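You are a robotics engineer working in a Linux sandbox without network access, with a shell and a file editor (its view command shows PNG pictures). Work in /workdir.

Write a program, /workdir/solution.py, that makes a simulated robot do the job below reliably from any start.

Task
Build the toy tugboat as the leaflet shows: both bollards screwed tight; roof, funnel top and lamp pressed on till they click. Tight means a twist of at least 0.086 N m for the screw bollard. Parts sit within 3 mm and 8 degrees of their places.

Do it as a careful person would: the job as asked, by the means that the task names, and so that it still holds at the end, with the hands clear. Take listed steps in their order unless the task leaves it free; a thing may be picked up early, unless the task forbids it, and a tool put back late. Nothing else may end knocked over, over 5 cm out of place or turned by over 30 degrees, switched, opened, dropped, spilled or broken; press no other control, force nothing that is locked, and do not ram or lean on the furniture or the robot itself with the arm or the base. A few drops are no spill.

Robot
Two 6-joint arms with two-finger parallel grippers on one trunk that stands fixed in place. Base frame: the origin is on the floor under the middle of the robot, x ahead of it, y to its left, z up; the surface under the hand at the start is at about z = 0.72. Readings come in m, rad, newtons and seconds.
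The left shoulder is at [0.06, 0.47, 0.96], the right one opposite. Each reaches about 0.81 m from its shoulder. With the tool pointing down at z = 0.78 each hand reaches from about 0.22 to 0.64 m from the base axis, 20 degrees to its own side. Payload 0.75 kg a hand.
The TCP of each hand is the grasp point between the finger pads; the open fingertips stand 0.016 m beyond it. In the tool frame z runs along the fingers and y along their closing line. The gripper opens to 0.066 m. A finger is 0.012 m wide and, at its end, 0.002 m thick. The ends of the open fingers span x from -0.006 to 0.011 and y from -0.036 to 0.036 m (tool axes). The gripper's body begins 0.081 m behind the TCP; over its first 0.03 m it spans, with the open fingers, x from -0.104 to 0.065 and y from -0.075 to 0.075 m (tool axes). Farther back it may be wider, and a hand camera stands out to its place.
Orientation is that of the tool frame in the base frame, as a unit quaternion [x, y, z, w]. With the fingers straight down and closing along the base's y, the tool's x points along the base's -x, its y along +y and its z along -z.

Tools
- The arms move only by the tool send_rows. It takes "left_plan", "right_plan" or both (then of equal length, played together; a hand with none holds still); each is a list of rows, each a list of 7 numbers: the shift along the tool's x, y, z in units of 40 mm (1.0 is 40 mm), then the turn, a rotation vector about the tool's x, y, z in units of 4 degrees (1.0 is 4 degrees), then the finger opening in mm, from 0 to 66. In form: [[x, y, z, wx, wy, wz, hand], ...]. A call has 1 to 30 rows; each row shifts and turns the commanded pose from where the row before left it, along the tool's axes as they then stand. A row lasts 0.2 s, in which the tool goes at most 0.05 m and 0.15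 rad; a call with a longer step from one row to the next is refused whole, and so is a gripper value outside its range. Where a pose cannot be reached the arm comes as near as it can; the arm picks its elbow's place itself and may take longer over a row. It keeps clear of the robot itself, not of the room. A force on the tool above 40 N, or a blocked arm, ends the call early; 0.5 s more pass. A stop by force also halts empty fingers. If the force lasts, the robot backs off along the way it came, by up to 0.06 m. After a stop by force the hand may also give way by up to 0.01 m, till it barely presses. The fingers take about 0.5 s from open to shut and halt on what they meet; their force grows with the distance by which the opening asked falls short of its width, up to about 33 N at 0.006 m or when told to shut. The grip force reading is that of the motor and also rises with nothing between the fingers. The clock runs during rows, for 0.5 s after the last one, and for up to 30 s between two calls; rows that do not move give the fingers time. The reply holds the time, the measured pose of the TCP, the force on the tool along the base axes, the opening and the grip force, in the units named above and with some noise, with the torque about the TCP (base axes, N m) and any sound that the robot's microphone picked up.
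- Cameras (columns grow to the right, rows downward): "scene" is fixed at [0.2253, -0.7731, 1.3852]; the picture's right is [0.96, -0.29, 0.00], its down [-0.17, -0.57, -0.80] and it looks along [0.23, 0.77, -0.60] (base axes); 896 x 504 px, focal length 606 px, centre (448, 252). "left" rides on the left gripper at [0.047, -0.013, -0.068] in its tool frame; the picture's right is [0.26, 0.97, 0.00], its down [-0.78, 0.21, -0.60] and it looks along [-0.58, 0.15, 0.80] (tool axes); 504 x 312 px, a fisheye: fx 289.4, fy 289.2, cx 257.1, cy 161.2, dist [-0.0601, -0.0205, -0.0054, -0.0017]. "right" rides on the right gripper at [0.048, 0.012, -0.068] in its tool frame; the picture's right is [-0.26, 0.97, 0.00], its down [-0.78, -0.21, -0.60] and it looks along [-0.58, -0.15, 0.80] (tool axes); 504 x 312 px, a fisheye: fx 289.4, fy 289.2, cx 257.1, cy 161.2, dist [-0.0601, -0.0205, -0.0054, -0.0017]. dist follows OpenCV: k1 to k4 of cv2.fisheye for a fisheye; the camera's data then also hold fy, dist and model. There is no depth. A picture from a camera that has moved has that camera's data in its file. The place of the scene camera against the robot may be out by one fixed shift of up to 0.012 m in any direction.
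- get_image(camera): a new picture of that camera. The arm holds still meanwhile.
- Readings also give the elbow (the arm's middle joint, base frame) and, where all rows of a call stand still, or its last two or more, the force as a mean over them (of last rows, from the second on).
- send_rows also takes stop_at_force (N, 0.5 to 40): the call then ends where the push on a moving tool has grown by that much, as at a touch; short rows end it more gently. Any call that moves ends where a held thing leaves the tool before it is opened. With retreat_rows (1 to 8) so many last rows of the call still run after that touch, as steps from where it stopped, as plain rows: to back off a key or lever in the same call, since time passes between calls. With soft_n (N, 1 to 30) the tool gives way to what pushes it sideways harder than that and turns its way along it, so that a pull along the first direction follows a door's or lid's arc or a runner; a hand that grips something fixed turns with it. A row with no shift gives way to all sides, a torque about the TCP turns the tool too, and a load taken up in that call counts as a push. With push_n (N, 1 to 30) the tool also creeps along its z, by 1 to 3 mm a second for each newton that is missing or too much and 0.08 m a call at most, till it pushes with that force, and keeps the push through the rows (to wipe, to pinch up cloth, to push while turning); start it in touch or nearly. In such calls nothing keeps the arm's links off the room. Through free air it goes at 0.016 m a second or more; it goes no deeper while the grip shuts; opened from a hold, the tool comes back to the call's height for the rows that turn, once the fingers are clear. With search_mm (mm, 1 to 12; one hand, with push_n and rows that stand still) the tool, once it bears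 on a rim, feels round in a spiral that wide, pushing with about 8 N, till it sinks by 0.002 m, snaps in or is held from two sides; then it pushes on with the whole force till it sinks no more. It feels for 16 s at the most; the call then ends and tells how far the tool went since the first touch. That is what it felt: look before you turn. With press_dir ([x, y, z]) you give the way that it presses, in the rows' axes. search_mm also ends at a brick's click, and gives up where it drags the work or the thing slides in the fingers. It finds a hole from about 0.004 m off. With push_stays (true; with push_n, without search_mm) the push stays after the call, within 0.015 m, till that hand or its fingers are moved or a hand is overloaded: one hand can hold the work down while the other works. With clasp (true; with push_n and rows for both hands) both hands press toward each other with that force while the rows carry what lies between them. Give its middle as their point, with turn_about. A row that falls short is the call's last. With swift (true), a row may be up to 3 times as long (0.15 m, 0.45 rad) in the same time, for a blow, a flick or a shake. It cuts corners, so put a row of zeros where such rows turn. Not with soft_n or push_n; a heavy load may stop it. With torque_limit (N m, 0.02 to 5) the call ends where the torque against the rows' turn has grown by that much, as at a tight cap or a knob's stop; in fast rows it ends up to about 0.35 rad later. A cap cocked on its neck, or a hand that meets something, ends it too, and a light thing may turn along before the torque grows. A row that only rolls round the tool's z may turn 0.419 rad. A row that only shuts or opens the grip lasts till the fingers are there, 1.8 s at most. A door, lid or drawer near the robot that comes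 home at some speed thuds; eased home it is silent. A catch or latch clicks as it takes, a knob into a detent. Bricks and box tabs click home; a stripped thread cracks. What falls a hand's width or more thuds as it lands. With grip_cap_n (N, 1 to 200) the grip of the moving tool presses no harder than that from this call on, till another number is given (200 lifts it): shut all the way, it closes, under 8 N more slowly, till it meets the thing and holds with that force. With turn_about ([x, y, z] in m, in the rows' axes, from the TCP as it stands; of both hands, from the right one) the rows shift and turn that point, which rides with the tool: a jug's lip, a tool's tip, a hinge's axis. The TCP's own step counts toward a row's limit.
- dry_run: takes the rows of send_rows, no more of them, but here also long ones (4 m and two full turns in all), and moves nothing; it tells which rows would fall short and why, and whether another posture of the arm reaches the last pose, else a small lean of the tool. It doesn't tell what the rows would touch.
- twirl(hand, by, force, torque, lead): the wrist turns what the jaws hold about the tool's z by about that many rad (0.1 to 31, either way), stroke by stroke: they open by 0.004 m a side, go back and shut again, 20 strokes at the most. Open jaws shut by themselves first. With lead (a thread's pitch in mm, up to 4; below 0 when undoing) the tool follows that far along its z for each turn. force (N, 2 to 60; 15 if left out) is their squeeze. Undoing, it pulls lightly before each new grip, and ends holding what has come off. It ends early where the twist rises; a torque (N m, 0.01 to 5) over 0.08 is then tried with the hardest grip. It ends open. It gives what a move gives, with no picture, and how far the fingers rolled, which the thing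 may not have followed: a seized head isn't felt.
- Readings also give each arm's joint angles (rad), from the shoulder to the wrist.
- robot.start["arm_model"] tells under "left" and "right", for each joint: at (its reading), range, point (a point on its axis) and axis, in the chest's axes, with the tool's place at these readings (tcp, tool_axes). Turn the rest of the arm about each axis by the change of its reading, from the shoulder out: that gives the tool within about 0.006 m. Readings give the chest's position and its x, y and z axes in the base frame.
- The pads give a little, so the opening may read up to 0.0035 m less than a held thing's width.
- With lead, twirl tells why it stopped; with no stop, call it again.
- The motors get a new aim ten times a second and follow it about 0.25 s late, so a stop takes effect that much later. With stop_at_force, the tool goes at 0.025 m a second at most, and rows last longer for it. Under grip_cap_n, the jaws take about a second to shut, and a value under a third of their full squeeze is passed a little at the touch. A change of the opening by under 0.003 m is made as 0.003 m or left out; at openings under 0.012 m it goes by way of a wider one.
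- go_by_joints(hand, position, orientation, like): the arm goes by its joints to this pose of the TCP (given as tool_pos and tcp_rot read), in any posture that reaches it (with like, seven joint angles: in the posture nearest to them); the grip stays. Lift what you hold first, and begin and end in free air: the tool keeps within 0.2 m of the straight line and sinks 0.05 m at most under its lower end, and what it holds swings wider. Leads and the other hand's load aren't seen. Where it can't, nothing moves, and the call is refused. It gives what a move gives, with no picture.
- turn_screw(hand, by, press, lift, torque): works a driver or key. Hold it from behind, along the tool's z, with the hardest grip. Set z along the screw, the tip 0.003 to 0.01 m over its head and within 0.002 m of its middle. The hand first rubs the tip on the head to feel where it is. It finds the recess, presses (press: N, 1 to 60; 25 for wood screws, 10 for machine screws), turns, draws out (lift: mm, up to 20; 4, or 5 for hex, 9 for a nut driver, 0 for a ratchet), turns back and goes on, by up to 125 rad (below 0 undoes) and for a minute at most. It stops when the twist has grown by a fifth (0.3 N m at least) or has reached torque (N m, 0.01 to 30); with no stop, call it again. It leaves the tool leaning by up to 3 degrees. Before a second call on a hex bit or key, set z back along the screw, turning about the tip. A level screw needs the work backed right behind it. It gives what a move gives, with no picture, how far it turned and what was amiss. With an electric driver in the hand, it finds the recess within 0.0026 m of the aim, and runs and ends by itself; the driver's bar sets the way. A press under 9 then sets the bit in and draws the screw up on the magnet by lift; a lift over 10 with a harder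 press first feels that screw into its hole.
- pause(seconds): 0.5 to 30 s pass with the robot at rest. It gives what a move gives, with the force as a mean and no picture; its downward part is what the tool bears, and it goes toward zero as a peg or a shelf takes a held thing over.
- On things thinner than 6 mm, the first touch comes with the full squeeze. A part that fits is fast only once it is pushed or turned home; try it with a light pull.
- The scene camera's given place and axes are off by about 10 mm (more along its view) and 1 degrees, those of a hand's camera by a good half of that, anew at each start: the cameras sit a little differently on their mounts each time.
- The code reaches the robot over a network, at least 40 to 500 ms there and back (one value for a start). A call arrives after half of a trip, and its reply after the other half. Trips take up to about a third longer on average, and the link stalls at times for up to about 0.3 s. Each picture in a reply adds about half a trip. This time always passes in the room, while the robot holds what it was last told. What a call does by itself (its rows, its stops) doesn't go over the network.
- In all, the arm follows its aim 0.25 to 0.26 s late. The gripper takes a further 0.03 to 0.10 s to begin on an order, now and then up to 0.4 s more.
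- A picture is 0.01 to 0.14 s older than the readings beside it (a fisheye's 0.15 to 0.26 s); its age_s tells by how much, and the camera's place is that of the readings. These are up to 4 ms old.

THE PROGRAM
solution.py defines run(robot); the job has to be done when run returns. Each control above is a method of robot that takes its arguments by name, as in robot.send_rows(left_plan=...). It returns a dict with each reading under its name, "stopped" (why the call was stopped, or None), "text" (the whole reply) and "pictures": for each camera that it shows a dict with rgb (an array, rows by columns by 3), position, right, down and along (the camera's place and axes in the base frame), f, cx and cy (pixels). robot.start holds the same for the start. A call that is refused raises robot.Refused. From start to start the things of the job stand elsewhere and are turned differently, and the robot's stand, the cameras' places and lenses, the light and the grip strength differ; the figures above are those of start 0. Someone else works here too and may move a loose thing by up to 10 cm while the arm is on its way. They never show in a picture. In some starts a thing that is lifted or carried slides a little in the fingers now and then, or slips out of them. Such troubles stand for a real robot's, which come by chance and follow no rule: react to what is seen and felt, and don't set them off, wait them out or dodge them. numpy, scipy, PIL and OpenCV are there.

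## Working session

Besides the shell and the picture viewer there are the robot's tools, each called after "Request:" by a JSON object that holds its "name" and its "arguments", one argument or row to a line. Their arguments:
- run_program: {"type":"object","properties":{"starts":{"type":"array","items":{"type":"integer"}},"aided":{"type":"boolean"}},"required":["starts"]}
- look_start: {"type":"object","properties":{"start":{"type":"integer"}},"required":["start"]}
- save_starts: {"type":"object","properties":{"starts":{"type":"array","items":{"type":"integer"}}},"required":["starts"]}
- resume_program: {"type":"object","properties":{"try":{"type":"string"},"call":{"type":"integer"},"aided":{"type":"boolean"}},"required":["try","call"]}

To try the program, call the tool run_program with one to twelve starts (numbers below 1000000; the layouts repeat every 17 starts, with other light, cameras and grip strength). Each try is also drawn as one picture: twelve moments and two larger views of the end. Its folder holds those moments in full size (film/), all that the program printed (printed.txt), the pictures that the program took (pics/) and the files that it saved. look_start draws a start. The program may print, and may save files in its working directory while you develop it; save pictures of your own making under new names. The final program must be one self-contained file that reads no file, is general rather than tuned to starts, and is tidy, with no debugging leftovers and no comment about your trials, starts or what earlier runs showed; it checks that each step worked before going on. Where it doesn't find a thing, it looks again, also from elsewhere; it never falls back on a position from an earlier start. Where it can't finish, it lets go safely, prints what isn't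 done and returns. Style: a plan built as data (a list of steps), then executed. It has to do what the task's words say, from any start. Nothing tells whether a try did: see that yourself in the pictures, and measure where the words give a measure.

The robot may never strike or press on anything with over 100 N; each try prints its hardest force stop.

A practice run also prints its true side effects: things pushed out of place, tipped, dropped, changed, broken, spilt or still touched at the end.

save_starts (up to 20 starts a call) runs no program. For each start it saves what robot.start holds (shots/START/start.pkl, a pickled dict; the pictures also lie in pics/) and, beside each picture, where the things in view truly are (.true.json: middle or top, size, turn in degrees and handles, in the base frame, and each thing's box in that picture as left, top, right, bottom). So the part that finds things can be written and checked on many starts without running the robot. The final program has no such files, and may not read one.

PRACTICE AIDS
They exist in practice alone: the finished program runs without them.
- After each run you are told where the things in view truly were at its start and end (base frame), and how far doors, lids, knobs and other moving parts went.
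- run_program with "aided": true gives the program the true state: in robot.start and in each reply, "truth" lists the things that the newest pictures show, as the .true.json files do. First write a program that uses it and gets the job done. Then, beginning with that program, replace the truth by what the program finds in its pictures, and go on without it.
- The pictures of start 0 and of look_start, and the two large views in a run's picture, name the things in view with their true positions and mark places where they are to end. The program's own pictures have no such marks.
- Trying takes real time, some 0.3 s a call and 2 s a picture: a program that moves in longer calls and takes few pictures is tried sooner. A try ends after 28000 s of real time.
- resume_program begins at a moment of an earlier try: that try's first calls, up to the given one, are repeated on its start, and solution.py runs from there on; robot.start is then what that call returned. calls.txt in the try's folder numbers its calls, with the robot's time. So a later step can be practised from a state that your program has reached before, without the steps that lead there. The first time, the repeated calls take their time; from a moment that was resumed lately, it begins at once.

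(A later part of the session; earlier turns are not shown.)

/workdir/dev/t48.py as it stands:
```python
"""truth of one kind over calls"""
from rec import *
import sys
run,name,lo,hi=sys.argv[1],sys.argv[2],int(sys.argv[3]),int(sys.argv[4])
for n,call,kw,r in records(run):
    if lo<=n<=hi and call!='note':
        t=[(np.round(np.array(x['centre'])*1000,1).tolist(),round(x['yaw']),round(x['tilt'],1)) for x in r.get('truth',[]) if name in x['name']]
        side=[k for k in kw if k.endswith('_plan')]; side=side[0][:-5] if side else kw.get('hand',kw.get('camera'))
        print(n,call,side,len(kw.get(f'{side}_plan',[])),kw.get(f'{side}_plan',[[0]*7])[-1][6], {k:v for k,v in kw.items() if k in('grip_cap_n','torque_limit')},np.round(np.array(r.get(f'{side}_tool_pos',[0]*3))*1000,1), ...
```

```bash
cd /workdir/src; cat arm.py; cat ../dev/harness.py; cat head.txt
```

```text
from vis import *
# ---------------------------------------------------------------- the arms

SHOULDERS = {"left": (0.06, 0.47, 0.96), "right": (0.06, -0.47, 0.96)}
MOUNTS = {"left": (0.0475, -0.0126, -0.0674, -0.5443, -0.4190, 1.2634),
          "right": (0.0475, 0.0126, -0.0672, -0.4489, -0.5820, 1.7590)}
UPPER_ARM, FOREARM, HAND = np.array([0.06, 0.0, 0.3]), 0.3, 0.1998
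TOOL_AXES = np.array([[0.0, 0, 1], [0, 1, 0], [-1, 0, 0]])
JOINT_LOW = np.array([-2.9, -1.5, 0.36, -2.4, 0.26, -2.95])
JOINT_HIGH = np.array([2.9, 1.235, 2.75, 2.4, 2.1, 2.95])
AIM_HIGH = np.array([3.0, 1.212, 3.0, 3.0, 2.18, 3.03])
COMPLIANCE = 1 / np.array([260.0, 380, 330, 110, 55, 15])
GOING_ON, TURNING_BACK = np.array([0.3, 0.06, 0.1]), np.array([6.0, 9, 9])
JIGGLE = np.outer([1, -0.8, 0.55, -0.35, 0], [0, 0, 0, 0.016, 0.016, 0.024])
SWELLING = np.array([0.45, 0.6, 0.7, 0.8, 0.9, 1, 1, 1, 1, 0.85, 0.65, 0.45, 0.25, 0])
WIDE_OPEN = 66 * MM
ROW_UNITS = np.repeat([40 * MM, np.radians(4)], 3)


def linkage(joints):
    """Axes and pivots of the six joints and the tool's pose, all seen from the shoulder."""
    waist = rot_z(joints[0])
    upper = waist @ rot_y(joints[1])
    fore = upper @ rot_y(joints[2] - np.pi / 2)
    cuff = fore @ rot_x(joints[3]) @ rot_y(joints[4])
    elbow = upper @ UPPER_ARM
    wrist = elbow + fore[:, 0] * FOREARM
    axes = np.array([UP, waist[:, 1], waist[:, 1], fore[:, 0], cuff[:, 1], cuff[:, 0]])
    pivots = np.array([np.zeros(3), np.zeros(3), elbow, wrist, wrist, wrist])
    return axes, pivots, frame(wrist + cuff[:, 0] * HAND, cuff @ rot_x(joints[5]) @ TOOL_AXES)


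def jacobian(joints, point=(0, 0, 0)):
    """Shift of a point of the tool and turn of the tool for each joint, in the shoulder's axes."""
    axes, pivots, tool = linkage(joints)
    return np.hstack([cross(axes, carry(tool, point) - pivots), axes]).T


def joints_for(tool):
    """Joint angles for one or many tool poses seen from the shoulder; nan where the arm is too short."""
    x, y, z = tool[..., :3, 0], tool[..., :3, 1], tool[..., :3, 2]
    wrist = tool[..., :3, 3] - z * HAND
    waist, out, up = np.arctan2(wrist[..., 1], wrist[..., 0]), np.hypot(wrist[..., 0], wrist[..., 1]), wrist[..., 2]
    upper, span = np.linalg.norm(UPPER_ARM), np.hypot(out, up)
    cosine = (upper ** 2 + span ** 2 - FOREARM ** 2) / (2 * upper * span)
    rise = np.arctan2(out, up) - np.arccos(np.where(np.abs(cosine) <= 1, cosine, np.nan))
    shoulder = rise - np.arctan2(UPPER_ARM[0], UPPER_ARM[2])
    dip = np.arctan2(out - upper * np.sin(rise), up - upper * np.cos(rise))
    ahead = np.stack([np.cos(waist) * np.sin(dip), np.sin(waist) * np.sin(dip), np.cos(dip)], -1)
    aside = np.stack([-np.sin(waist), np.cos(waist), 0 * waist], -1)
    roll = np.arctan2((aside * z).sum(-1), -(cross(ahead, aside) * z).sum(-1))
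    bend = np.arccos(np.clip((ahead * z).sum(-1), -1, 1))
    twist = np.arctan2((ahead * y).sum(-1), -(ahead * x).sum(-1))
    return np.stack([waist, shoulder, dip - shoulder, roll, bend, twist], -1)


def tool_turn(yaw, tilt):
    """The tool pointing down and tilted toward the heading `yaw`, with its camera behind."""
    return rot_z(yaw) @ rot_y(-tilt) @ np.diag([-1.0, 1, -1])


def eased(count):
    """Fractions of a move that starts and ends gently."""
    speed = np.minimum(np.minimum(np.arange(count) + 0.6, 0.5 * np.arange(count)[::-1] + 0.2), 1.6)
    return np.cumsum(speed) / speed.sum()


def note(*a): pass  #DEV


class Setback(Exception):
    """Something did not work, and the step has to be taken up anew."""


class Arm:
    """One arm with its calibration. It makes up for the lag that friction gives each joint."""

    def __init__(self, link, side):
        self.link, self.side, self.mirror = link, side, 1 if side == "right" else -1
        self.shoulder = frame(SHOULDERS[side])
        self.nominal_mount = nudge(np.array(MOUNTS[side]))
        self.base, self.zero, self.mount, self.trim = self.shoulder.copy(), np.zeros(6), self.nominal_mount.copy(), np.eye(4)
        self.grip, self.board_colour = WIDE_OPEN, np.array(PAINTS["teal"], float)
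        self.way, self.learnt, self.shakes, self.shunned = np.zeros(6), np.zeros((2, 6)), 0, []
        self.read(link.reply)
        self.aim = self.joints.copy()
        self.rest = self.joints_at(frame((0.33, -0.47 * self.mirror, 1.0), tool_turn(0, 0)))

    def read(self, reply):
        side, mirror = self.side, self.mirror
        self.angles = np.array(reply[f"{side}_joint angles"])[[0, 1, 3, 4, 5, 6]] * (mirror, 1, 1, mirror, 1, mirror)
        self.joints = self.fused(frame(reply[f"{side}_tool_pos"], Rotation.from_quat(reply[f"{side}_tcp_rot"]).as_matrix()))
        self.opening = reply[f"{side}_opening"]
        self.force = np.array(reply[f"{side}_force"])
        self.twist = np.array(reply[f"{side}_ft_torque"]) @ -linkage(self.joints)[2][:3, 2]

    def fused(self, reading):
        """The joint angles that agree best with both the coarse joint readings and a reading of the tool's pose."""
        tool, read = linkage(self.angles)[2], inverse(self.shoulder) @ reading
        miss = np.concatenate([read[:3, 3] - tool[:3, 3], vector_of(read[:3, :3] @ tool[:3, :3].T)])
        weight = np.repeat([1 / 0.05, 1 / 1.2], 3)
        slope = jacobian(self.angles) * weight[:, None]
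        return self.angles + np.linalg.solve(slope.T @ slope + np.eye(6) / 1.5 ** 2, slope.T @ (miss * weight))

    def photograph(self):
        picture = Picture(self.link.robot.get_image(camera=self.side)["pictures"][self.side])
        self.joints = self.fused(picture.given @ inverse(self.nominal_mount))
        return picture

    def pose_at(self, joints):
        return self.trim @ self.base @ linkage(joints + self.zero)[2]

    @property
    def pose(self):
        return self.pose_at(self.joints)

    def joints_at(self, pose):
        return joints_for(inverse(self.trim @ self.base) @ pose) - self.zero

    def reaches(self, pose):
        joints = self.joints_at(pose)
        return ((joints > JOINT_LOW) & (joints < JOINT_HIGH)).all(-1)

    def bearing(self, point):
        return np.arctan2(*(point - self.base[:3, 3])[1::-1])

    def lag(self, joints, way):
        """How far each joint comes to rest from its aim after moving the given way."""
        pivots = linkage(joints)[1]
        outward = np.array([np.cos(joints[0]), np.sin(joints[0]), 0])
        load = max((7.4 * pivots[2] + 12.3 * pivots[3]) @ outward + 0.3, 2.0)
        rising = np.array([-4.8, 0.8 * load, 0.5, -3.0, -3.0, -6.0]) * 1e-3 + self.learnt[0]
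        falling = np.array([4.8, 4.2 * load, 23.0, 3.5, 4.5, 6.0]) * 1e-3 + self.learnt[1]
        return (rising + falling) / 2 + way * (rising - falling) / 2

    def send(self, aims, **options):
        """Play a series of aims for the joints, one a row."""
        def step_between(first, second):
            return step_of(inverse(linkage(first)[2]) @ linkage(second)[2])

        stops = [self.aim]
        for aim in np.minimum(aims, AIM_HIGH):
            step = step_between(stops[-1], aim)
            count = int(max(np.linalg.norm(step[:3]) / 0.046, np.linalg.norm(step[3:]) / 0.14)) + 1
            stops.extend(np.linspace(stops[-1], aim, count + 1)[1:])
        for start in range(0, len(stops) - 1, 30):
            some = stops[start:start + 31]
            rows = [[*(step_between(a, b) / ROW_UNITS).tolist(), self.grip / MM] for a, b in zip(some, some[1:])]
            reply = self.link.call("send_rows", **{f"{self.side}_plan": rows}, **options)
            self.aim = some[-1]
            trouble = reply["stopped"] or next((key for key in reply if "out of reach" in key), None)
            if trouble:
                self.aim, self.way = self.joints.copy(), np.zeros(6)
                raise Setback(f"the {self.side} arm was stopped: {trouble}")

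    def follow(self, path, free=True, settle=0, **options):
        """Take the joints through a path, one point a row, and wait some rows. Only moves in free air teach the lag."""
        start, held, aim, aims = self.joints, self.joints.copy(), self.aim.copy(), []
        for k, joints in enumerate(path):
            ahead = path[min(k + 1, len(path) - 1)] - held
            turning = (ahead * self.way <= 0) & (np.abs(ahead) > np.array([1, 2, 3, 1, 1, 2]) * 1e-3)
            self.way = np.where(turning, np.sign(ahead), self.way)
            moving = turning | ((joints - held) * self.way > 1e-5)
            held = np.where(moving, joints, held)
            aim = np.where(moving, joints - self.lag(joints, self.way), aim)
            aims.append(aim)
        self.send(aims + [aim] * settle, **options)
        if free:
            miss = np.clip(self.joints - self.aim - self.lag(self.joints, self.way), -0.01, 0.01)
            moved = np.abs(held - start) > 1e-3
            for row, way in enumerate((1, -1)):
                self.learnt[row] = np.clip(self.learnt[row] + 0.4 * miss * (moved & (self.way == way)), -0.015, 0.015)

    def rows_along(self, way, pace=1.0):
        """Rows of a move through a series of joint angles."""
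        poses = [linkage(joints)[2] for joints in way]
        steps = np.array([step_of(inverse(a) @ b) for a, b in zip(poses, poses[1:])])
        gone = np.append(0, np.cumsum(np.max([np.linalg.norm(steps[:, :3], axis=1) / 0.038, np.linalg.norm(steps[:, 3:], axis=1) / 0.13,
                                              np.abs(np.diff(way, axis=0)).max(1) / 0.2], 0) + 1e-9))
        marks = eased(int(gone[-1] / pace + 2.8)) * gone[-1]
        return np.column_stack([np.interp(marks, gone, angles) for angles in way.T])

    def path_to(self, start, goal, pace=1.0):
        """Rows of a move that is straight in the joints."""
        return self.rows_along(np.linspace(start, goal, 5), pace)

    def lines(self, *goals, pace=1.0):
        """Rows of straight moves of the tool from where it is through some poses."""
        poses = []
        for first, goal in zip((self.pose, *goals), goals):
            turn, shift = vector_of(first[:3, :3].T @ goal[:3, :3]), goal[:3, 3] - first[:3, 3]
            length = max(np.linalg.norm(shift) / 0.02, np.linalg.norm(turn) / 0.1)
            if length > 0.03 or not poses:
                poses += [frame(first[:3, 3] + shift * part, first[:3, :3] @ rot_of(turn * part)) for part in eased(int(length / pace + 2.6))]
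        path = self.joints_at(np.array(poses))
        if not ((path > JOINT_LOW - 0.1) & (path < JOINT_HIGH + 0.06)).all():
            raise Setback(f"the {self.side} arm cannot follow its line")
        return path

    def offset(self, goal, marks):
        """How far some points of the tool are from where they are in `goal`: sideways at most, and upward on average."""
        miss = carry(self.pose, marks) - carry(goal, marks)
        return np.hypot(miss[:, 0], miss[:, 1]).max(), miss[:, 2].mean()

    def steer(self, goal, marks, drop=0.0, circle=0.0):
        """A small, exact move that brings the marks over their places in `goal` and lowers them by `drop`.

        The big joints rather go on the way they last went, as far as their stops allow. The wrist does the rest, with a jiggle
        that beats its friction or, to feel for a hole, in circles of some radius."""
        axes, pose, joints = (self.trim @ self.base)[:3, :3], self.pose, self.joints + self.zero
        slopes = [np.kron(np.eye(2), axes) @ jacobian(joints, mark) for mark in marks]
        across, upward = 1 / np.sqrt(len(marks)), 0.4 if drop else 0.15
        slope = np.vstack([across * each[:2] for each in slopes] + [upward * np.mean(slopes, 0)[2], 0.012 * slopes[0][3:]])
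        miss = np.concatenate([0.7 * across * (carry(goal, marks) - carry(pose, marks))[:, :2].ravel(), [-upward * drop],
                               0.012 * vector_of(goal[:3, :3] @ pose[:3, :3].T)])
        choices = []
        for big in np.ndindex(2, 2, 2):
            some = slope * (*big, 1, 1, 1)
            step = np.linalg.solve(some.T @ some + 1e-5 * np.eye(6), some.T @ miss)
            toll = np.where((step * self.way)[:3] > 0, GOING_ON, TURNING_BACK) @ big
            toll += 20 * (np.mean(slopes, 0)[2] @ step > -drop / 2 and drop > 0)
            toll += 1000 * (step[1] > max(AIM_HIGH[1] + 0.01 - self.joints[1], 0))
            choices.append((np.linalg.norm(slope @ step - miss) ** 2 + toll * MM ** 2, step))
        step = min(choices, key=lambda choice: choice[0])[1]
        way = np.where(step == 0, self.way, np.sign(step)) * (1, 1, 1, 0, 0, 0)
        start = self.aim + self.lag(self.joints, self.way) - self.lag(self.joints, way)
        self.way, self.shakes = way, self.shakes + 1
        wobble = JIGGLE * (-1) ** self.shakes
        if circle:
            turn = np.arange(len(SWELLING)) * 0.42 * np.pi + self.shakes
            roll = np.sin(turn) / max(np.sin(joints[4]), 0.45)
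            wobble = np.column_stack([np.zeros((len(turn), 3)), roll, np.cos(turn), 1.5 * np.cos(0.7 * turn) - roll * np.cos(joints[4])])
            wobble *= SWELLING[:, None] * circle / HAND
        self.send(start + step * np.minimum(np.arange(1, len(wobble) + 1) / 2, 1)[:, None] + wobble)

    def push(self, pose, point, force):
        """Push a point of the tool straight down with some force, keeping it over its place in `pose`."""
        joints = self.joints_at(shifted(pose, UP * self.offset(pose, point[None])[1]))
        torque = jacobian(joints + self.zero, point)[2] * -force
        self.way = np.sign(torque) * (np.abs(torque) > 0.03 * force)
        aim = joints + COMPLIANCE * torque - self.lag(joints, self.way)
        self.send([(self.aim + aim) / 2, aim, aim, aim])

    def turn(self, poses, **options):
        """Go through some poses; tells whether a limit on the twist stopped the hand on the way."""
        try:
            self.follow(self.joints_at(poses), free=False, **options)
        except Setback as stop:
            note('      stop', str(stop))  #DEV
            if "torque" not in str(stop):
                raise
            return True
        return False

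    def ease_off(self):
        """Stop pushing and stay in place, readier to sink than to rise."""
        self.way = -np.sign(jacobian(self.joints)[2]) * (0, 1, 1, 0, 0, 0)
        self.send([self.joints - self.lag(self.joints, self.way)] * 2)

    def set_grip(self, opening, rows=1, **options):
        opening = float(np.clip(opening, 0, WIDE_OPEN))
        if opening != self.grip or options:
            self.grip = opening
            self.send([self.aim] * rows, **options)

    def get_in_step(self):
        """Tell the arm its aim outright, so that the rows that follow start from a known pose."""
        aim = self.joints - self.lag(self.joints, np.zeros(6))
        pose = self.shoulder @ linkage(aim)[2]
        try:
            reply = self.link.call("go_by_joints", hand=self.side, position=pose[:3, 3].tolist(),
                                   orientation=Rotation.from_matrix(pose[:3, :3]).as_quat().tolist(),
                                   like=self.link.reply[f"{self.side}_joint angles"])
        except Setback as trouble:
            note('!! sync refused', str(trouble))  #DEV
            return
        self.aim, self.way = self.joints.copy() if reply["stopped"] else aim, np.zeros(6)


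class Link:
    """The line to the robot; every reply updates both arms, and the clicks that are heard are counted."""

    def __init__(self, robot):
        self.robot, self.reply, self.clicks = robot, robot.start, 0
        self.arms = [Arm(self, side) for side in ("right", "left")]

    def call(self, name, **arguments):
        try:
            self.reply = getattr(self.robot, name)(**arguments)
        except self.robot.Refused as refusal:
            raise Setback(f"the robot refused a move: {refusal}")
        self.clicks += any(sound in str(self.reply.get("heard")) for sound in ("snap", "click"))
        for arm in self.arms:
            arm.read(self.reply)
        return self.reply
"""dev harness: logging, overlays and state pickles"""
import sys; sys.path[:0]=['/workdir/src','/workdir/dev','/workdir']
import job as jobmod,pickle,time,os,traceback
from job import *
from rec import Rec,TimeUp
from draw import overlay
np.set_printoptions(linewidth=250,suppress=True,legacy='1.25',precision=2)
U=np.array([MM]*3+[np.pi/180]*3)
KINDS={k.name:k for k in KIT+[HULL,DECK_PLATE,BOARD]}
class H: job=None; robot=None; base=0; log=None
def fmt(x):
    if isinstance(x,Shot):
        n=H.robot.n+H.base; B=H.job.bench
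        cv2.imwrite(f'o{n:04d}.jpg',overlay(x.picture,x.camera,[(p.shape,p.pose) for p in B.parts]+x.hand(),reach=2,spacing=3.0)); 
        pickle.dump(dict(side=x.arm.side,camera=x.camera,mount=x.arm.mount,opening=x.opening,parts=[(p.kind.name,p.pose) for p in B.parts]),open(f'o{n:04d}.pkl','wb'))
        return f'o{n:04d}'
    if isinstance(x,np.ndarray): return '['+' '.join(f'{v:.1f}' for v in (x/U if x.shape==(6,) else x.ravel()))+']'
    if isinstance(x,list): return '['+','.join(fmt(v) for v in x)+']'
    if isinstance(x,tuple): return '/'.join(fmt(v) for v in x)
    if isinstance(x,(float,np.floating)): return f'{x:.2f}'
    return str(x)
def note(*a):
    H.log and H.log.write(f'{H.robot.n+H.base:4d} '+' '.join(fmt(x) for x in a)+'\n'); H.log and H.log.flush()
for m in list(sys.modules.values()):
    if getattr(m,'__file__',None) and '/workdir/src' in m.__file__: m.note=note
def save(job,tag):
    B=job.bench; P=B.parts; ix=lambda p:None if p is None else P.index(p); n=H.robot.n+H.base
    st=dict(n=n,arms=[{k:v for k,v in a.__dict__.items() if k!='link'} for a in B.arms],parts=[(p.kind.name,p.pose,p.fitted) for p in P],missing=[k.name for k in B.missing],
        hull=ix(B.hull),board=ix(B.board),leads=B.leads,done={k:ix(p) for k,p in job.fitted.items() if p in P},hand={k:v for k,v in job.hand.__dict__.items() if k not in('bench','arm','part')},arm=job.hand.arm and job.hand.arm.side,part=ix(job.hand.part))
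    pickle.dump(st,open(f'state{n:04d}.pkl','wb')); note('== saved',tag)
def restore(job,path):
    st=pickle.load(open(path,'rb')); B=job.bench; H.base=st['n']
    for a,d in zip(B.arms,st['arms']): a.__dict__.update(d)
    B.parts=[Part(KINDS[k],p) for k,p,f in st['parts']]
    for p,x in zip(B.parts,st['parts']): p.fitted=x[2]
    g=lambda i:None if i is None else B.parts[i]
    B.missing=[KINDS[k] for k in st['missing']]; B.hull,B.board=g(st['hull']),g(st['board']); B.leads=st.get('leads',[]); job.fitted={k:g(i) for k,i in st['done'].items()}
    job.hand.__dict__.update(st['hand']); job.hand.part=g(st['part']); job.hand.arm=st['arm'] and [a for a in B.arms if a.side==st['arm']][0]
def begin(robot,state=None):
    H.robot=Rec(robot); H.log=open('log.txt','w'); H.job=job=Job(H.robot)
    if state: restore(job,state)
    open('base','w').write(str(H.base))
    return job
def dev_run(robot,skip=(),limit=100,state=None,until=None):
    """the real job, but a failed step does not end it"""
    job=begin(robot,state); H.robot.limit=time.time()+limit*60; t0=time.time()
    STEPS[:]=[s for s in STEPS if not any(k in s.name for k in skip)]
    if until: del STEPS[[s.name for s in STEPS].index(until)+1:]
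    real=job.persist; bad=[]
    def persist(name,action,*a):
        if state and name in('survey','clearing the way'): return
        if a and a[0].host not in job.fitted or name in bad: return
        if name=='inspection': STEPS[:]=[s for s in STEPS if s.name in job.fitted]
        try: real(name,action,*a)
        except Exception as e:
            note('!!!! FAILED',name,str(e) if isinstance(e,Setback) else traceback.format_exc()); print('FAILED',name,repr(e)[:200]); bad.append(name)
            if name in('survey','deck') or len(bad)>3 or not isinstance(e,Setback): raise TimeUp()
            if a:
                for q in job.bench.loose(a[0].kind):
                    if q.misfit(job.seat(a[0]))[0]<0.006: q.fitted=True
            try: job.hand.recover()
            except Exception: note('!!!! recover',traceback.format_exc()); raise TimeUp()
        note('time',name,round(job.link.reply['clock']),'real',round(time.time()-t0),'cpu',round(time.process_time())); save(job,name)
    job.persist=persist
    try: job.build(); persist('winding up',job.wind_up)
    except TimeUp: print('TIME UP')
    print('undone',[s.name for s in job.undone],'astray',[s.name for s in job.astray])
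def inject(p,kinds=None):
    """now and then open the fingers in the middle of a carry"""
    real,real_call,seen=Bench.go,Link.call,{}
    rng=np.random.default_rng(int(time.time()*1e6)%2**31+os.getpid()); armed=[]
    def go(self,arm,joints,ground,load=NOTHING):
        part=H.job.hand.part
        if len(load) and part and seen.get(part.kind,0)<KIT.count(part.kind)+(part.kind is DECK_PLATE) and rng.random()<(p.get(part.kind.name,p['*'])):
            seen[part.kind]=seen.get(part.kind,0)+1; armed.append(arm)
        try: return real(self,arm,joints,ground,load)
        finally: armed.clear()
    def call(self,name,**kw):
        if armed and name=='send_rows' and len(kw.get(armed[0].side+'_plan',[]))>4:
            arm=armed.pop(); rows=[list(r) for r in kw[arm.side+'_plan']]; k=int(rng.integers(1,len(rows)-2)); rows=rows[:k+3]
            for r in rows[k:]: r[6]=min(66,arm.opening/MM+6)
            real_call(self,name,**{arm.side+'_plan':rows}); real_call(self,name,**{arm.side+'_plan':[[0]*7]})
            note('!! INJECT',H.job.hand.part.kind.name,k,arm.pose[:3,3]/MM); arm.get_in_step(); raise Setback('injected drop')
        return real_call(self,name,**kw)
    Bench.go,Link.call=go,call
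"""Builds the toy tugboat.

The hands' cameras survey the table: models of the parts are fitted to the pictures, which also calibrates the arms.
Then the list STEPS is worked through. Each part is gripped, lowered into its seat, screwed or pressed if that is asked,
and looked at in its place. A step that goes wrong is taken up anew from a fresh look.
"""
```

```bash
cd /workdir; for r in 032_start10 032_start11; do echo == $r; grep -v "steer\|in hand\|  look\|opened\|saved\|found" runs/$r/log.txt | cut -c1-190 | tail -42; done
```

```text
== 032_start10
 178 STEP deck
 178 deck right tilt 20.00 toll 0.79 
 187   gripped 46.00 46.20 0.49 0.49
 189   low route 9 [58.8 91.2 111.1 109.5 109.5]
 192     slid? -0.00 0.03
 194     slid? -0.00 0.01
 203   put True 1.07 0.76
 207   sits? [137.3 136.9 135.9] 1.98 -0.12 1.15 None/boat/[-1.1 -1.2 0.2] o0207
 210   sits? [134.9 134.8 135.0] 0.62 -0.01 0.56 None/boat/[-0.8 0.0 0.7] o0210
 210 time deck 386 real 394 cpu 30
 210 STEP aft bollard
 210 bollard left tilt 5.00 toll 0.57 
 219   gripped 24.20 25.10 1.75 1.29
 221   low route 14 [55.7 55.7 55.7 57.0 82.1 107.6 111.7]
 234   put True 7.65 0.21
 238   sits? [108.9 109.1 109.6] 0.15 7.35 0.18 None/boat/[-0.1 0.6 1.1] o0238
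 241   screw left 23 10.00 [-0.3 0.2 7.2 0.3 -0.2 149.8] to go 35.94
 247     stroke 22 to go 33.08 False -0.01 [0.1 -0.8] 24.20 [-4.1 4.6 0.0]  None
 253     stroke 22 to go 30.22 False 0.03 [0.3 -0.5] 24.60 [-5.2 3.6 0.7]  None
 259     stroke 22 to go 27.36 False 0.02 [0.6 -0.6] 24.60 [-4.7 4.1 0.9]  None
 266     stroke 22 to go 24.50 False 0.02 [3.3 -0.6] 24.20 [-3.8 3.0 0.3]  None
 272     stroke 22 to go 21.64 False 0.02 [2.3 -0.6] 24.60 [-4.4 4.2 0.2]  None
 280     stroke 22 to go 18.78 False 0.07 [2.4 -1.4] 24.20 [-3.7 2.3 0.0]  None
 286     stroke 22 to go 15.92 False 0.03 [1.0 -0.6] 24.60 [-4.7 3.7 0.2]  None
 292     stroke 22 to go 13.06 False 0.08 [1.9 -0.5] 24.20 [-3.0 2.5 0.7]  None
 298     stroke 22 to go 10.20 False 0.02 [0.9 -0.8] 24.60 [-5.1 4.9 0.1]  None
 304     stroke 22 to go 7.34 False 0.01 [0.6 -0.7] 24.20 [-4.6 3.2 -0.3]  None
 310     stroke 22 to go 4.48 False 0.03 [1.3 -0.5] 24.60 [-2.4 1.9 0.8]  None
 316     stroke 22 to go 1.62 False 0.01 [1.4 -0.7] 24.20 [-4.5 4.1 1.6]  None
 322     stroke 22 to go -1.24 False 0.04 [1.3 -0.6] 24.60 [-3.2 2.7 0.6]  None
 328       stop the left arm was stopped: stopped in row 7 (left hand): the torque grew by the amount asked; the commanded pose is now the measured one
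 328     stroke 6 to go -2.02 True -0.13 [0.8 -0.2] 24.20 [-0.6 -0.1 -1.3]  None
 336     stroke 3 to go -2.41 False 0.23 [0.9 0.3] 24.60 [3.2 -3.7 -0.5] TEST None
 341   sits? [112.0 114.0 112.0] 0.22 0.30 0.07 None/boat/[-0.8 1.5 1.0] o0341
 341 time aft bollard 695 real 888 cpu 34
 357 inspect o0357 o0357 o0357 o0357
 357    aft ballast weight 0.00 0 [0.0 0.0 0.0]
 357    fore ballast weight 0.00 0 [0.0 0.0 0.0]
 357    deck 1.33 2122 [0.2 0.4 0.1]
 357    aft bollard 1.16 182 [1.0 0.2 0.4]
 357 time inspection 730 real 912 cpu 35
 362 time winding up 741 real 919 cpu 36
== 032_start11
 293   gripped 24.10 25.10 0.48 -0.93
 295   low route 13 [58.9 64.8 64.8 87.8 95.2 106.9 111.7]
 298 !! INJECT bollard 4 [463.6 37.2 813.4]
 299 !! setback aft bollard injected drop
 301 STEP aft bollard
 313   seek [462.2 39.4 743.0] [bollard] o0313 o0313 o0313
 313 bollard left tilt -20.00 toll 6.83 
 322   gripped 24.10 25.10 0.96 -2.35
 324   low route 24 [49.8 58.7 59.8 59.9 66.8 66.9 66.9 66.9 80.0 94.7 94.7 103.6]
 335   put True 7.87 0.66
 339   sits? [45.1 111.6 110.5] 1.68 7.12 0.56 None/boat/[0.1 1.2 -0.5] o0339
 344   screw right 17 30.00 [0.4 -0.4 7.9 0.3 -0.0 -0.0] to go 39.84
 349     stroke 16 to go 37.76 False -0.05 [3.0 0.9] 24.80 [-3.3 -5.2 0.6]  None
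 355     stroke 16 to go 35.68 False -0.04 [2.7 1.2] 24.70 [-1.7 -2.8 0.8]  None
 361     stroke 16 to go 33.60 False 0.01 [2.0 2.4] 24.60 [-4.4 -6.3 2.4]  None
 367     stroke 16 to go 31.52 False -0.04 [2.5 1.3] 24.70 [-3.7 -5.7 2.0]  None
 374     stroke 16 to go 29.44 False -0.04 [3.3 0.7] 24.70 [-2.3 -3.9 1.3]  None
 380     stroke 16 to go 27.36 False -0.05 [2.7 0.5] 24.80 [-5.0 -6.9 2.4]  None
 386     stroke 16 to go 25.28 False -0.02 [4.0 0.4] 24.80 [-5.3 -6.1 2.4]  None
 392     stroke 16 to go 23.20 False -0.07 [3.3 0.5] 24.70 [-3.4 -5.6 -0.1]  None
 400     stroke 16 to go 21.12 False -0.05 [4.6 0.2] 24.70 [-3.4 -5.0 0.1]  None
 406     stroke 16 to go 19.04 False -0.00 [3.7 1.6] 24.60 [-5.0 -5.6 0.1]  None
 412     stroke 16 to go 16.96 False -0.01 [3.7 2.3] 24.60 [-4.6 -4.7 1.8]  None
 418     stroke 16 to go 14.88 False -0.01 [4.2 1.7] 24.60 [-4.6 -5.1 1.5]  None
 424     stroke 16 to go 12.80 False -0.05 [4.6 0.4] 24.70 [-3.6 -3.9 1.0]  None
 430     stroke 16 to go 10.72 False -0.04 [4.6 1.6] 24.60 [-4.6 -5.3 2.3]  None
 436     stroke 16 to go 8.64 False -0.04 [4.2 -0.1] 24.60 [-5.8 -6.3 2.2]  None
 442     stroke 16 to go 6.56 False -0.03 [4.7 1.1] 24.60 [-3.6 -4.8 1.9]  None
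 448     stroke 16 to go 4.48 False -0.04 [4.9 1.9] 24.50 [-4.0 -5.1 2.4]  None
 454     stroke 16 to go 2.40 False -0.03 [4.1 1.5] 24.40 [-2.9 -4.6 1.3]  None
 460       stop the right arm was stopped: stopped in row 4 (right hand): the torque grew by the amount asked; the commanded pose is now the measured one
 460     stroke 3 to go 2.01 True -0.06 [3.3 1.3] 24.30 [-3.8 -2.8 -1.0]  None
 466     stroke 3 to go 1.62 False 0.20 [1.8 1.5] 24.60 [3.4 3.2 -1.9] TEST None
 471   sits? [108.7 106.9 108.2] 0.31 0.26 0.47 None/boat/[-1.7 0.3 -0.3] o0471
 471 time aft bollard 878 real 1069 cpu 49
 485 inspect o0485 o0485 o0485 o0485
 485    aft ballast weight 0.00 0 [0.0 0.0 0.0]
 485    fore ballast weight 0.00 0 [0.0 0.0 0.0]
 485    deck 1.29 2072 [0.0 0.1 0.2]
 485    aft bollard 1.16 186 [0.2 -0.1 0.7]
 485 time inspection 904 real 1096 cpu 51
 490 time winding up 914 real 1103 cpu 51
```

```bash
cd /workdir; cat dev/t52.py dev/t53.py dev/t43.py m.sh; ./m.sh 032_start4 3 1 414 423 434 445 456 467
```

```text
from t43 import *
from harness import H
import io
H.log=sys.stdout; H.robot=type('R',(),{'n':0})()
run='029_start12'
shots,P=shots_of(run,783,791)
st=pickle.load(open(sorted(glob.glob(f'/workdir/runs/{run}/state*.pkl'))[-1],'rb'))
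for p,x in zip(P,st['parts']): p.fitted=x[2]
link=L(); link.arms=[]
from rec import records
R=records(run); link.reply=R[0][3]
for d in st['arms']:
    a=Arm(link,d['side']); a.__dict__.update(d); a.trim=np.eye(4); link.arms.append(a)
B=Bench(link); B.parts=P; B.hull=P[st['hull']]; B.board=P[st['board']]; B.missing=[KINDS[k] for k in st['missing']]; print(st['missing'],len(shots))
first=[p.pose.copy() for p in P]
for s in shots:
    register(s,P,{p:play(p) for p in P},[p for p in P if p.fitted and p.kind is not BOARD],DRIFT,(8,4,2))
    for p,f in zip(P,first): p.pose=f.copy()
tr=[x for r in R if r[0]==791 for x in r[3]['truth'] if 'cabin' in x['name']]; print(tr)
c=np.array(tr[0]['centre']); t=time.time()
B.missing=[CABIN_BOX]
B.search(shots,c[:2]-0.12,c[:2]+0.12,SURE); print(time.time()-t)
cab=B.loose(CABIN_BOX)
if cab:
    part=cab[0]; deck=[p for p in P if p.kind is DECK_PLATE][0]; seat=deck.pose@STEPS[9].offset
    cv2.imwrite('/workdir/v/a.png',np.hstack([overlay(s.picture,s.camera,[(p.shape,p.pose) for p in B.parts],reach=2,spacing=3.0) for s in shots]))
    for k in range(5):
        t=time.time(); m=plan_move(B,part,seat,0.04); print('move',m.toll,m.relay is not None,time.time()-t, np.isfinite(m.toll) and (m.arm.side,m.width,np.degrees(np.pi-lean(part.pose@m.tool))),pick_toll(B,part,B.ground(part)))
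        if m.relay is None: break
        part.pose=m.relay; print(np.degrees(lean(part.pose)),part.middle)
"""can parts be got from every way of lying? random spots on the board"""
from lay import *
import io,contextlib
class Tele:
    def __init__(s,B,out): s.B,s.out,s.part=B,out,None
    def push(s,part,k): s.out.append(f'PUSH{np.linalg.norm(k.shift)*1000:.0f}'); part.pose=shifted(part.pose,k.shift)
    def take(s,m):
        T=m.part.pose@m.tool; s.part=m.part; s.out.append(f'{m.arm.side[0]}{np.degrees(np.pi-lean(T)):.0f}w{m.width*1000:.0f}({m.toll:.0f})')
    def set_down(s,pose): s.part.pose=pose; s.part=None; s.out.append(f'>{np.degrees(lean(pose)):.0f}')
rng=np.random.default_rng(int(sys.argv[1])); only=sys.argv[2:]
seen=set()
for i,st in enumerate(STEPS):
    if st.kind in seen or only and not any(o in st.name for o in only): continue
    seen.add(st.kind)
    for r,rest in enumerate(st.kind.rests):
        if r==0 and len(st.kind.rests)>1: continue
        res=[]
        for trial in range(2):
            n=int(rng.integers(17)); B=bench_of(n); out=[]; J=Job.__new__(Job); J.bench=B; J.fitted={'hull':B.hull}; J.hand=Tele(B,out)
            for s in STEPS[:i]:
                p=B.loose(s.kind)[0]; p.pose=J.seat(s); p.fitted=True; J.fitted[s.name]=p
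            part=B.loose(st.kind)[0]
            for p in B.loose(st.kind)[1:]: B.parts.remove(p)
            g=B.ground(part); seat=J.seat(st)
            for _ in range(500):
                xy=part.middle[:2]+(seat[:2,3]-part.middle[:2])*rng.random()+rng.normal(size=2)*0.035
                pose=frame((*xy,BOARD_TOP),rot_z(rng.random()*6.28))@rest
                if g.room(lifted(pose,3*MM)[None],part.shape.skin(4*MM))[0]>1 and (np.abs(carry(inverse(B.board.pose),pose[:3,3]))[:2]<(0.33,0.16)).all(): break
            part.pose=pose; t=time.time()
            try: J.fetch(st)
            except Setback as e: out.append('FAIL '+str(e)[:18])
            res.append(f"L{n} {(carry(inverse(B.hull.pose),pose[:3,3])[:2]*1000).round().astype(int).tolist()} {' '.join(out)} {time.time()-t:.0f}s")
        print(st.kind.name,round(np.degrees(lean(rest))),' | '.join(res),flush=True)
"""bundle adjustment of the finished boat: heights and height scales of the parts"""
from replay import *
import copy
def shots_of(run,lo,hi):
    look_of(run,hi); R,G=_c[run_of(run)] if False else __import__('replay')._c[run_of(run)]
    st=pickle.load(open(sorted(glob.glob(f'/workdir/runs/{run}/state*.pkl'))[-1],'rb')); link=L(); link.reply=R[0][3]
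    arms={}
    for d in st['arms']:
        a=Arm(link,d['side']); a.__dict__.update(d); a.trim=np.eye(4); arms[a.side]=a
    out=[]
    for k,(f,kw,r) in G.items():
        if lo<=k<=hi:
            d=dict(r['pictures'][kw['camera']]); d['rgb']=cv2.imread(f)[...,::-1]; a=arms[kw['camera']]; a.read([x[3] for x in R if x[0]<=k and 'left_opening' in x[3]][-1]); p=Picture(d)
            a.joints=a.fused(p.given@inverse(a.nominal_mount)); out.append(Shot(a,p))
    P=[Part(KINDS[k],p) for k,p,f in st['parts']]
    for p in P: p.fitted=True
    return out,P
if __name__=='__main__':
  for run,lo,hi in(('029_start0',1040,1064),('029_start13',977,1000),('029_start14',1166,1190)):
    shots,P=shots_of(run,lo,hi); first=[p.pose.copy() for p in P]
    for s in shots:
        register(s,P,{p:play(p) for p in P},[p for p in P if p.kind is not BOARD],DRIFT*2,(8,4,2))
        for p,f in zip(P,first): p.pose=f.copy()
    n=6*len(shots)+7*len(P); tot=np.zeros(n); scale=np.zeros(len(P))
    spread=np.concatenate([np.tile([5*MM]*3+[0.02]*3,len(shots))]+[[1e-6]*7 if p.kind is HULL else [0.7*MM,0.7*MM,3*MM,0.004,0.004,0.01,0.03] for p in P])
    for p in P: p.shape=copy.copy(p.shape); p.v0=p.shape.vertices.copy()
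    for reach in(5,4,3,3,2,2,2):
        found=[(i,s,p,e) for i,s in enumerate(shots) for p,e in s.edges(P,P,reach,2.0)]
        normal,pull=np.diag(spread**-2),tot/spread**2; fits=[]
        for i,s,p,e in found:
            miss,slope,w=edge_terms(s.picture,inverse(s.camera)@p.pose,e,max(0.6,0.4*reach))
            T=np.hstack([-in_frame(slope,p.pose,s.camera),slope,slope[:,2:3]*e.points[:,2:3]]); ix=np.append(np.arange(6)+6*i,6*len(shots)+7*P.index(p)+np.arange(7))
            normal[np.ix_(ix,ix)]+=T.T@(T*w[:,None]); pull[ix]+=T.T@(w*miss); fits.extend((abs(miss)<0.8)&(w>0))
        step=-np.linalg.solve(normal,pull); tot+=step
        for i,s in enumerate(shots): s.slack=s.slack@nudge(step[6*i:6*i+6])
        for j,p in enumerate(P):
            o=6*len(shots)+7*j; p.pose=p.pose@nudge(step[o:o+6]); p.shape.vertices=p.v0*(1,1,1+tot[o+6])
    print(run,len(shots),np.mean(fits))
    for j,p in sorted(enumerate(P),key=lambda x:first[x[0]][2,3]):
        o=6*len(shots)+7*j; z=(p.pose[2,3]-BOARD_TOP)*1000
        print('  %-18s xy %s  foot %.1f (%+.1f) top %.1f  dheight %+.1f'%(p.kind.name,(tot[o:o+2]*1000).round(1),z,tot[o+2]*1000,z+p.v0[:,2].max()*(1+tot[o+6])*1000,p.v0[:,2].max()*tot[o+6]*1000))
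#!/bin/bash
# m.sh RUN cols scale n...
r=$(ls -d /workdir/runs/$1* | head -1); c=$2; s=$3; shift 3; f=""; for n in "$@"; do f="$f $r/o$(printf %04d $n).jpg"; done
python3 /workdir/mont.py /workdir/v/a.png $c $s $f
```

View /workdir/v/a.png

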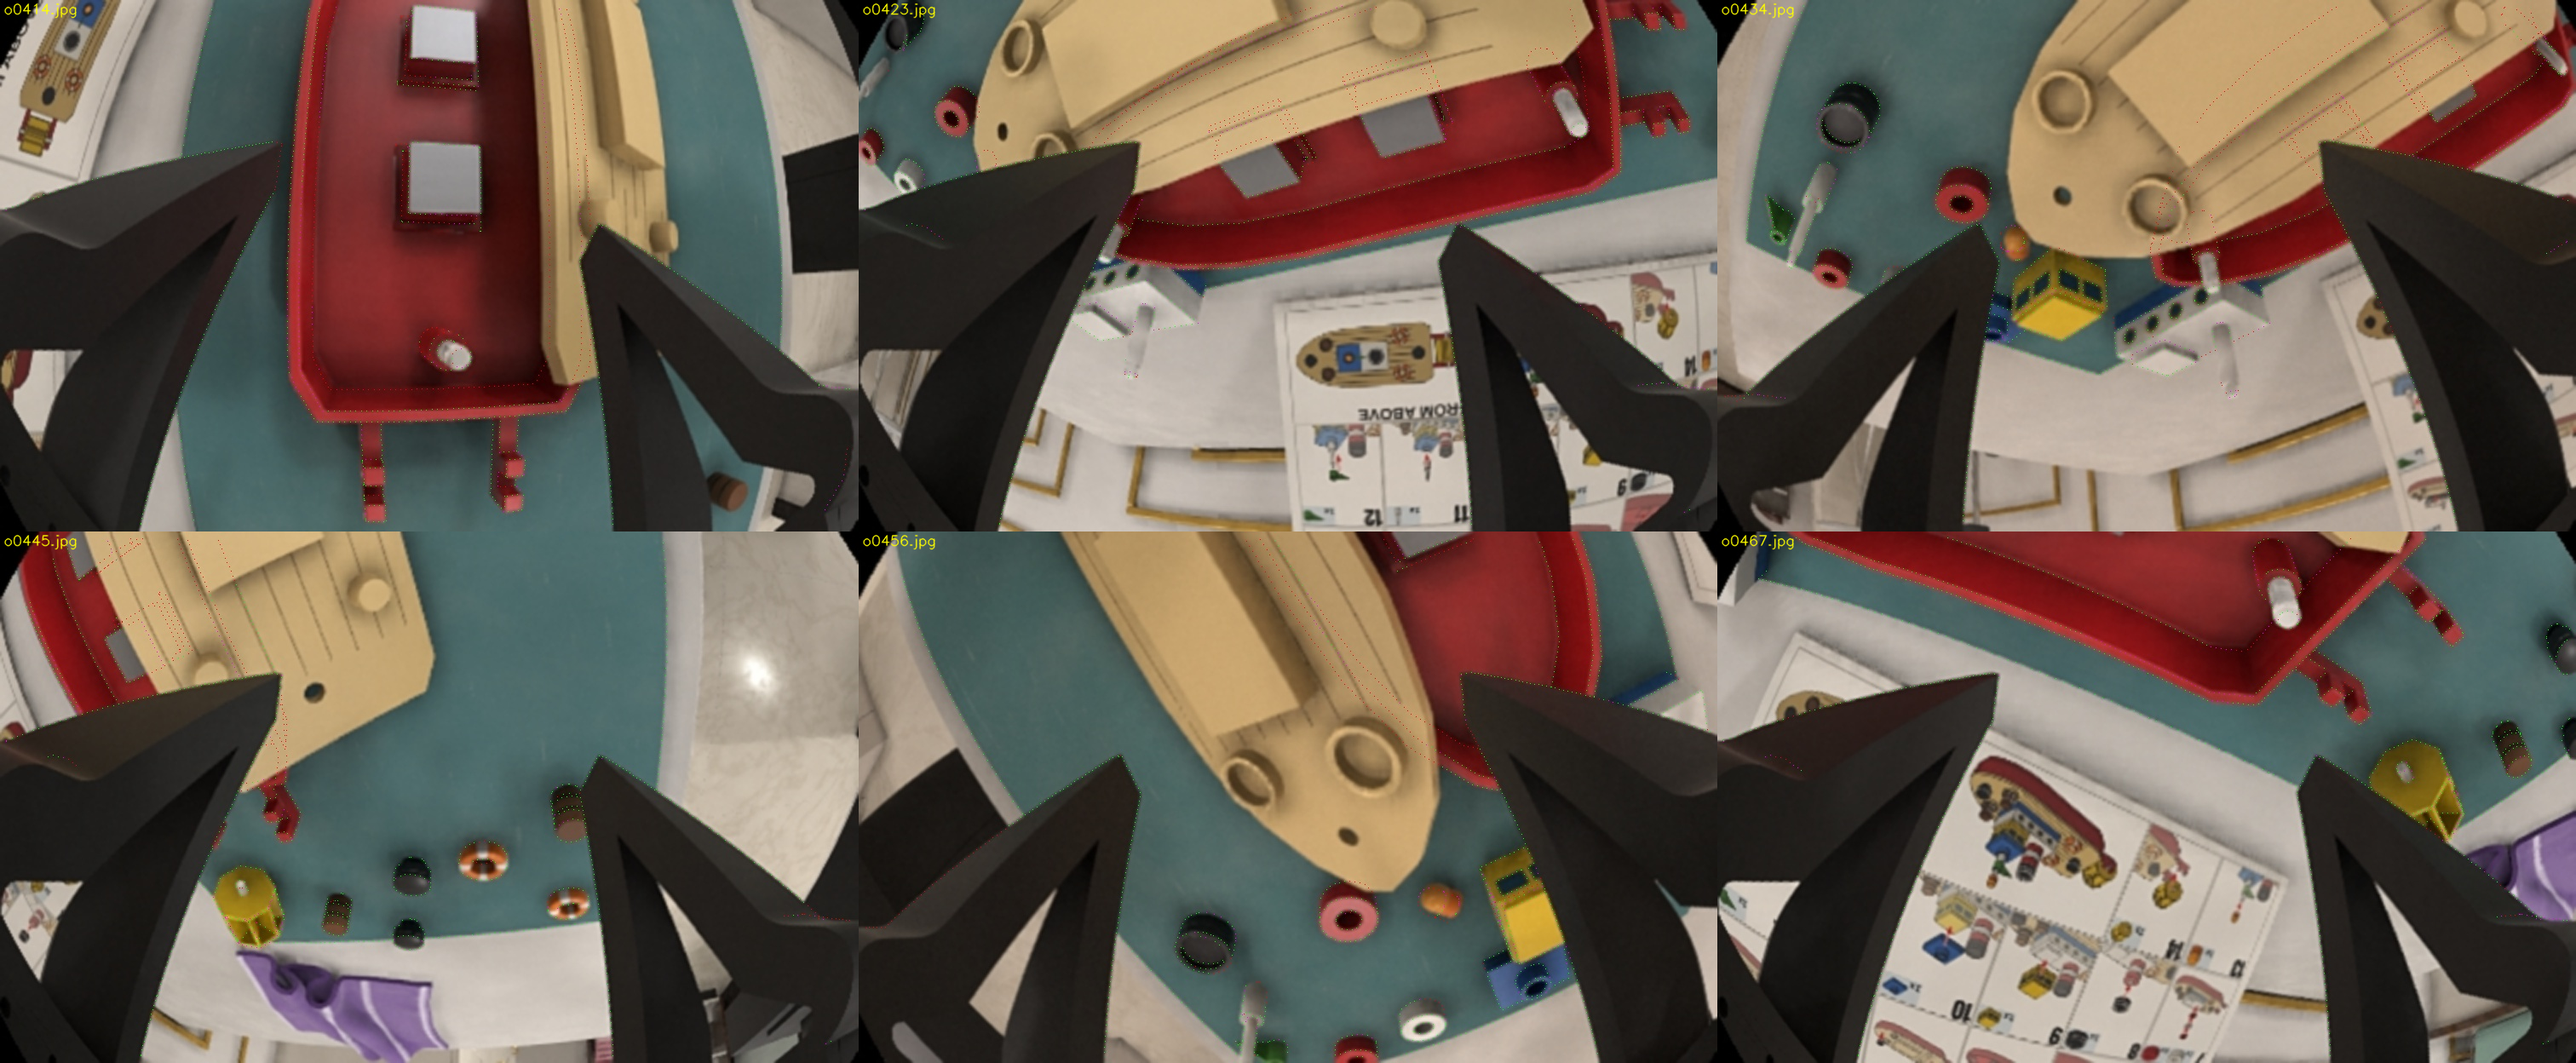

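```bash
cd /workdir; cat dev/sub.py; cat dev/replay.py; cat dev/rec.py; cat dev/lay.py; ls runs/032_start4/state*; python3 dev/t48.py 032_start4 deck 400 430 | cut -c1-200 | tail -5
```

```text
def sub(f,a,b):
    s=open('/workdir/src/'+f).read(); assert s.count(a)==1,(f,a[:80],s.count(a)); open('/workdir/src/'+f,'w').write(s.replace(a,b))
def between(f,a,b,new):
    """replace from the start of a up to the start of b"""
    s=open('/workdir/src/'+f).read(); assert s.count(a)==1,(f,a,s.count(a)); i=s.index(a); j=s.index(b,i+1) if b else len(s); open('/workdir/src/'+f,'w').write(s[:i]+new+s[j:])
"""rebuild a logged look offline"""
from harness import *
from rec import records
import glob,json
from mont import mont
class L: pass
if os.path.exists('/workdir/v/a.png'): os.remove('/workdir/v/a.png')
def run_of(r): return os.path.basename(sorted(glob.glob(f'/workdir/runs/{r}*'))[0])
_c={}
def look_of(run,n):
    run=run_of(run)
    if run not in _c:
        R=records(run); base=int(open(f'/workdir/runs/{run}/log.txt').readline().split()[0]) if not os.path.exists(f'/workdir/runs/{run}/base') else int(open(f'/workdir/runs/{run}/base').read())
        fs=sorted(f for f in glob.glob(f'/workdir/runs/{run}/pics/*.png') if not os.path.basename(f).startswith('000')); fs.sort(key=lambda f:int(os.path.basename(f).split('_')[0]))
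        G=[(k+base,kw,r) for k,name,kw,r in R if name=='get_image']
        fs=fs[len(fs)-len(G):]
        _c[run]=R,{k:(f,kw,r) for (k,kw,r),f in zip(G,fs)}
    R,G=_c[run]; f,kw,r=G[n]; st=pickle.load(open(f'/workdir/runs/{run}/o{n:04d}.pkl','rb'))
    d=dict(r['pictures'][kw['camera']]); d['rgb']=cv2.imread(f)[...,::-1]
    link=L(); link.reply=R[0][3]; a=Arm(link,st['side']); a.mount=st['mount']; a.opening=st['opening']
    shot=Shot(a,Picture(d)); shot.slack=shot.slack@inverse(shot.camera)@st['camera']
    shot.extra=st
    return shot,[Part(KINDS[k],p) for k,p in st['parts']]
def show(shot,parts,reach=2): return overlay(shot.picture,shot.camera,[(p.shape,p.pose) for p in parts]+shot.hand(),reach=reach,spacing=3.0)
def held_of(shot,parts):
    T=shot.camera@inverse(shot.arm.mount); return T,min(parts,key=lambda p:np.linalg.norm(p.middle-carry(T,PAD)))
import pickle,numpy as np,os,time
class TimeUp(BaseException): pass
class Rec:
    """records calls; rgb is left to the run's pics folder"""
    def __init__(s,robot):
        s.robot=robot; s.start=robot.start; s.Refused=robot.Refused; s.n=0; s.limit=1e18; s.f=open('rec.pkl','wb'); s._put('start',{},robot.start)
    def _put(s,name,kw,r):
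        r=dict(r)
        if 'pictures' in r: r['pictures']={c:{k:v for k,v in p.items() if k!='rgb'} for c,p in r['pictures'].items()}
        pickle.dump((s.n,name,kw,r),s.f); s.f.flush()
    def note(s,*a): pickle.dump((s.n,'note',a,{}),s.f); s.f.flush()
    def __getattr__(s,name):
        def f(**kw):
            if time.time()>s.limit or os.path.exists('/workdir/STOP'): raise TimeUp()
            s.n+=1; r=getattr(s.robot,name)(**kw); s._put(name,kw,r); return r
        return f
def records(run):
    out=[]
    with open(f'/workdir/runs/{run}/rec.pkl','rb') as f:
        while True:
            try: out.append(pickle.load(f))
            except Exception: return out
"""all 17 layouts as light pickles, for offline planning"""
from harness import *
import glob
class L: pass
START=pickle.load(open('/workdir/shots/0/start.pkl','rb')); START.pop('pictures',None)
def bench_of(n):
    A,P=pickle.load(open(f'/workdir/dev/lay/{n}.pkl','rb')); link=L(); link.reply=START
    link.arms=[Arm(link,s) for s in('right','left')]
    for a in link.arms: a.base,a.zero,a.mount=A[a.side]
    B=Bench(link); B.parts=[Part(KINDS[k],p) for k,p in P]; B.missing=[]; B.hull=B.parts[0]; B.board=B.parts[2]; B.hull.fitted=B.board.fitted=True
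    return B
if __name__=='__main__':
    os.makedirs('lay',exist_ok=True)
    for f in glob.glob('/workdir/runs/01[01]_start*/cal.pkl'):
        A,S,P=pickle.load(open(f,'rb')); pickle.dump((A,P),open(f"lay/{f.split('start')[1].split('/')[0]}.pkl",'wb'))
    for f in glob.glob('/workdir/runs/024_start*/state0056.pkl'):
        st=pickle.load(open(f,'rb')); pickle.dump(({a['side']:(a['base'],a['zero'],a['mount']) for a in st['arms']},[(k,p) for k,p,_ in st['parts']]),open(f"lay/{f.split('start')[1].split('/')[0]}.pkl",'wb'))
    for n in range(17):
        B=bench_of(n); inv=inverse(B.hull.pose)
        print(n,len(B.parts),np.round(B.hull.pose[:2,3],3).tolist(),[(p.kind.name,*np.round(carry(inv,p.middle)[:2]*1000).astype(int).tolist()) for p in B.parts[3:] if abs(carry(inv,p.middle)[0])<0.17 and carry(inv,p.middle)[1]>0])
runs/032_start4/state0089.pkl
runs/032_start4/state0234.pkl
runs/032_start4/state0380.pkl
426 go_by_joints right 0 0 {} [ 327.1 -468.   999.7] 0.0656 [-0.5, 0.3, -1.3]   
427 send_rows right 18 66.0 {} [476.1 -59.7 865.6] 0.0656 [-3.6, -4.5, -0.4]   
428 get_image right 0 0 {} [0 0 0] None None   [([479.0, 7.0, 768.0], -90, 34)]
429 go_by_joints right 0 0 {} [476.3 -59.8 868.5] 0.0656 [1.9, 1.1, 0.2]   
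430 send_rows right 21 66.0 {} [ 534.3 -117.   852.8] 0.0656 [0.6, 0.9, 0.7]   
```

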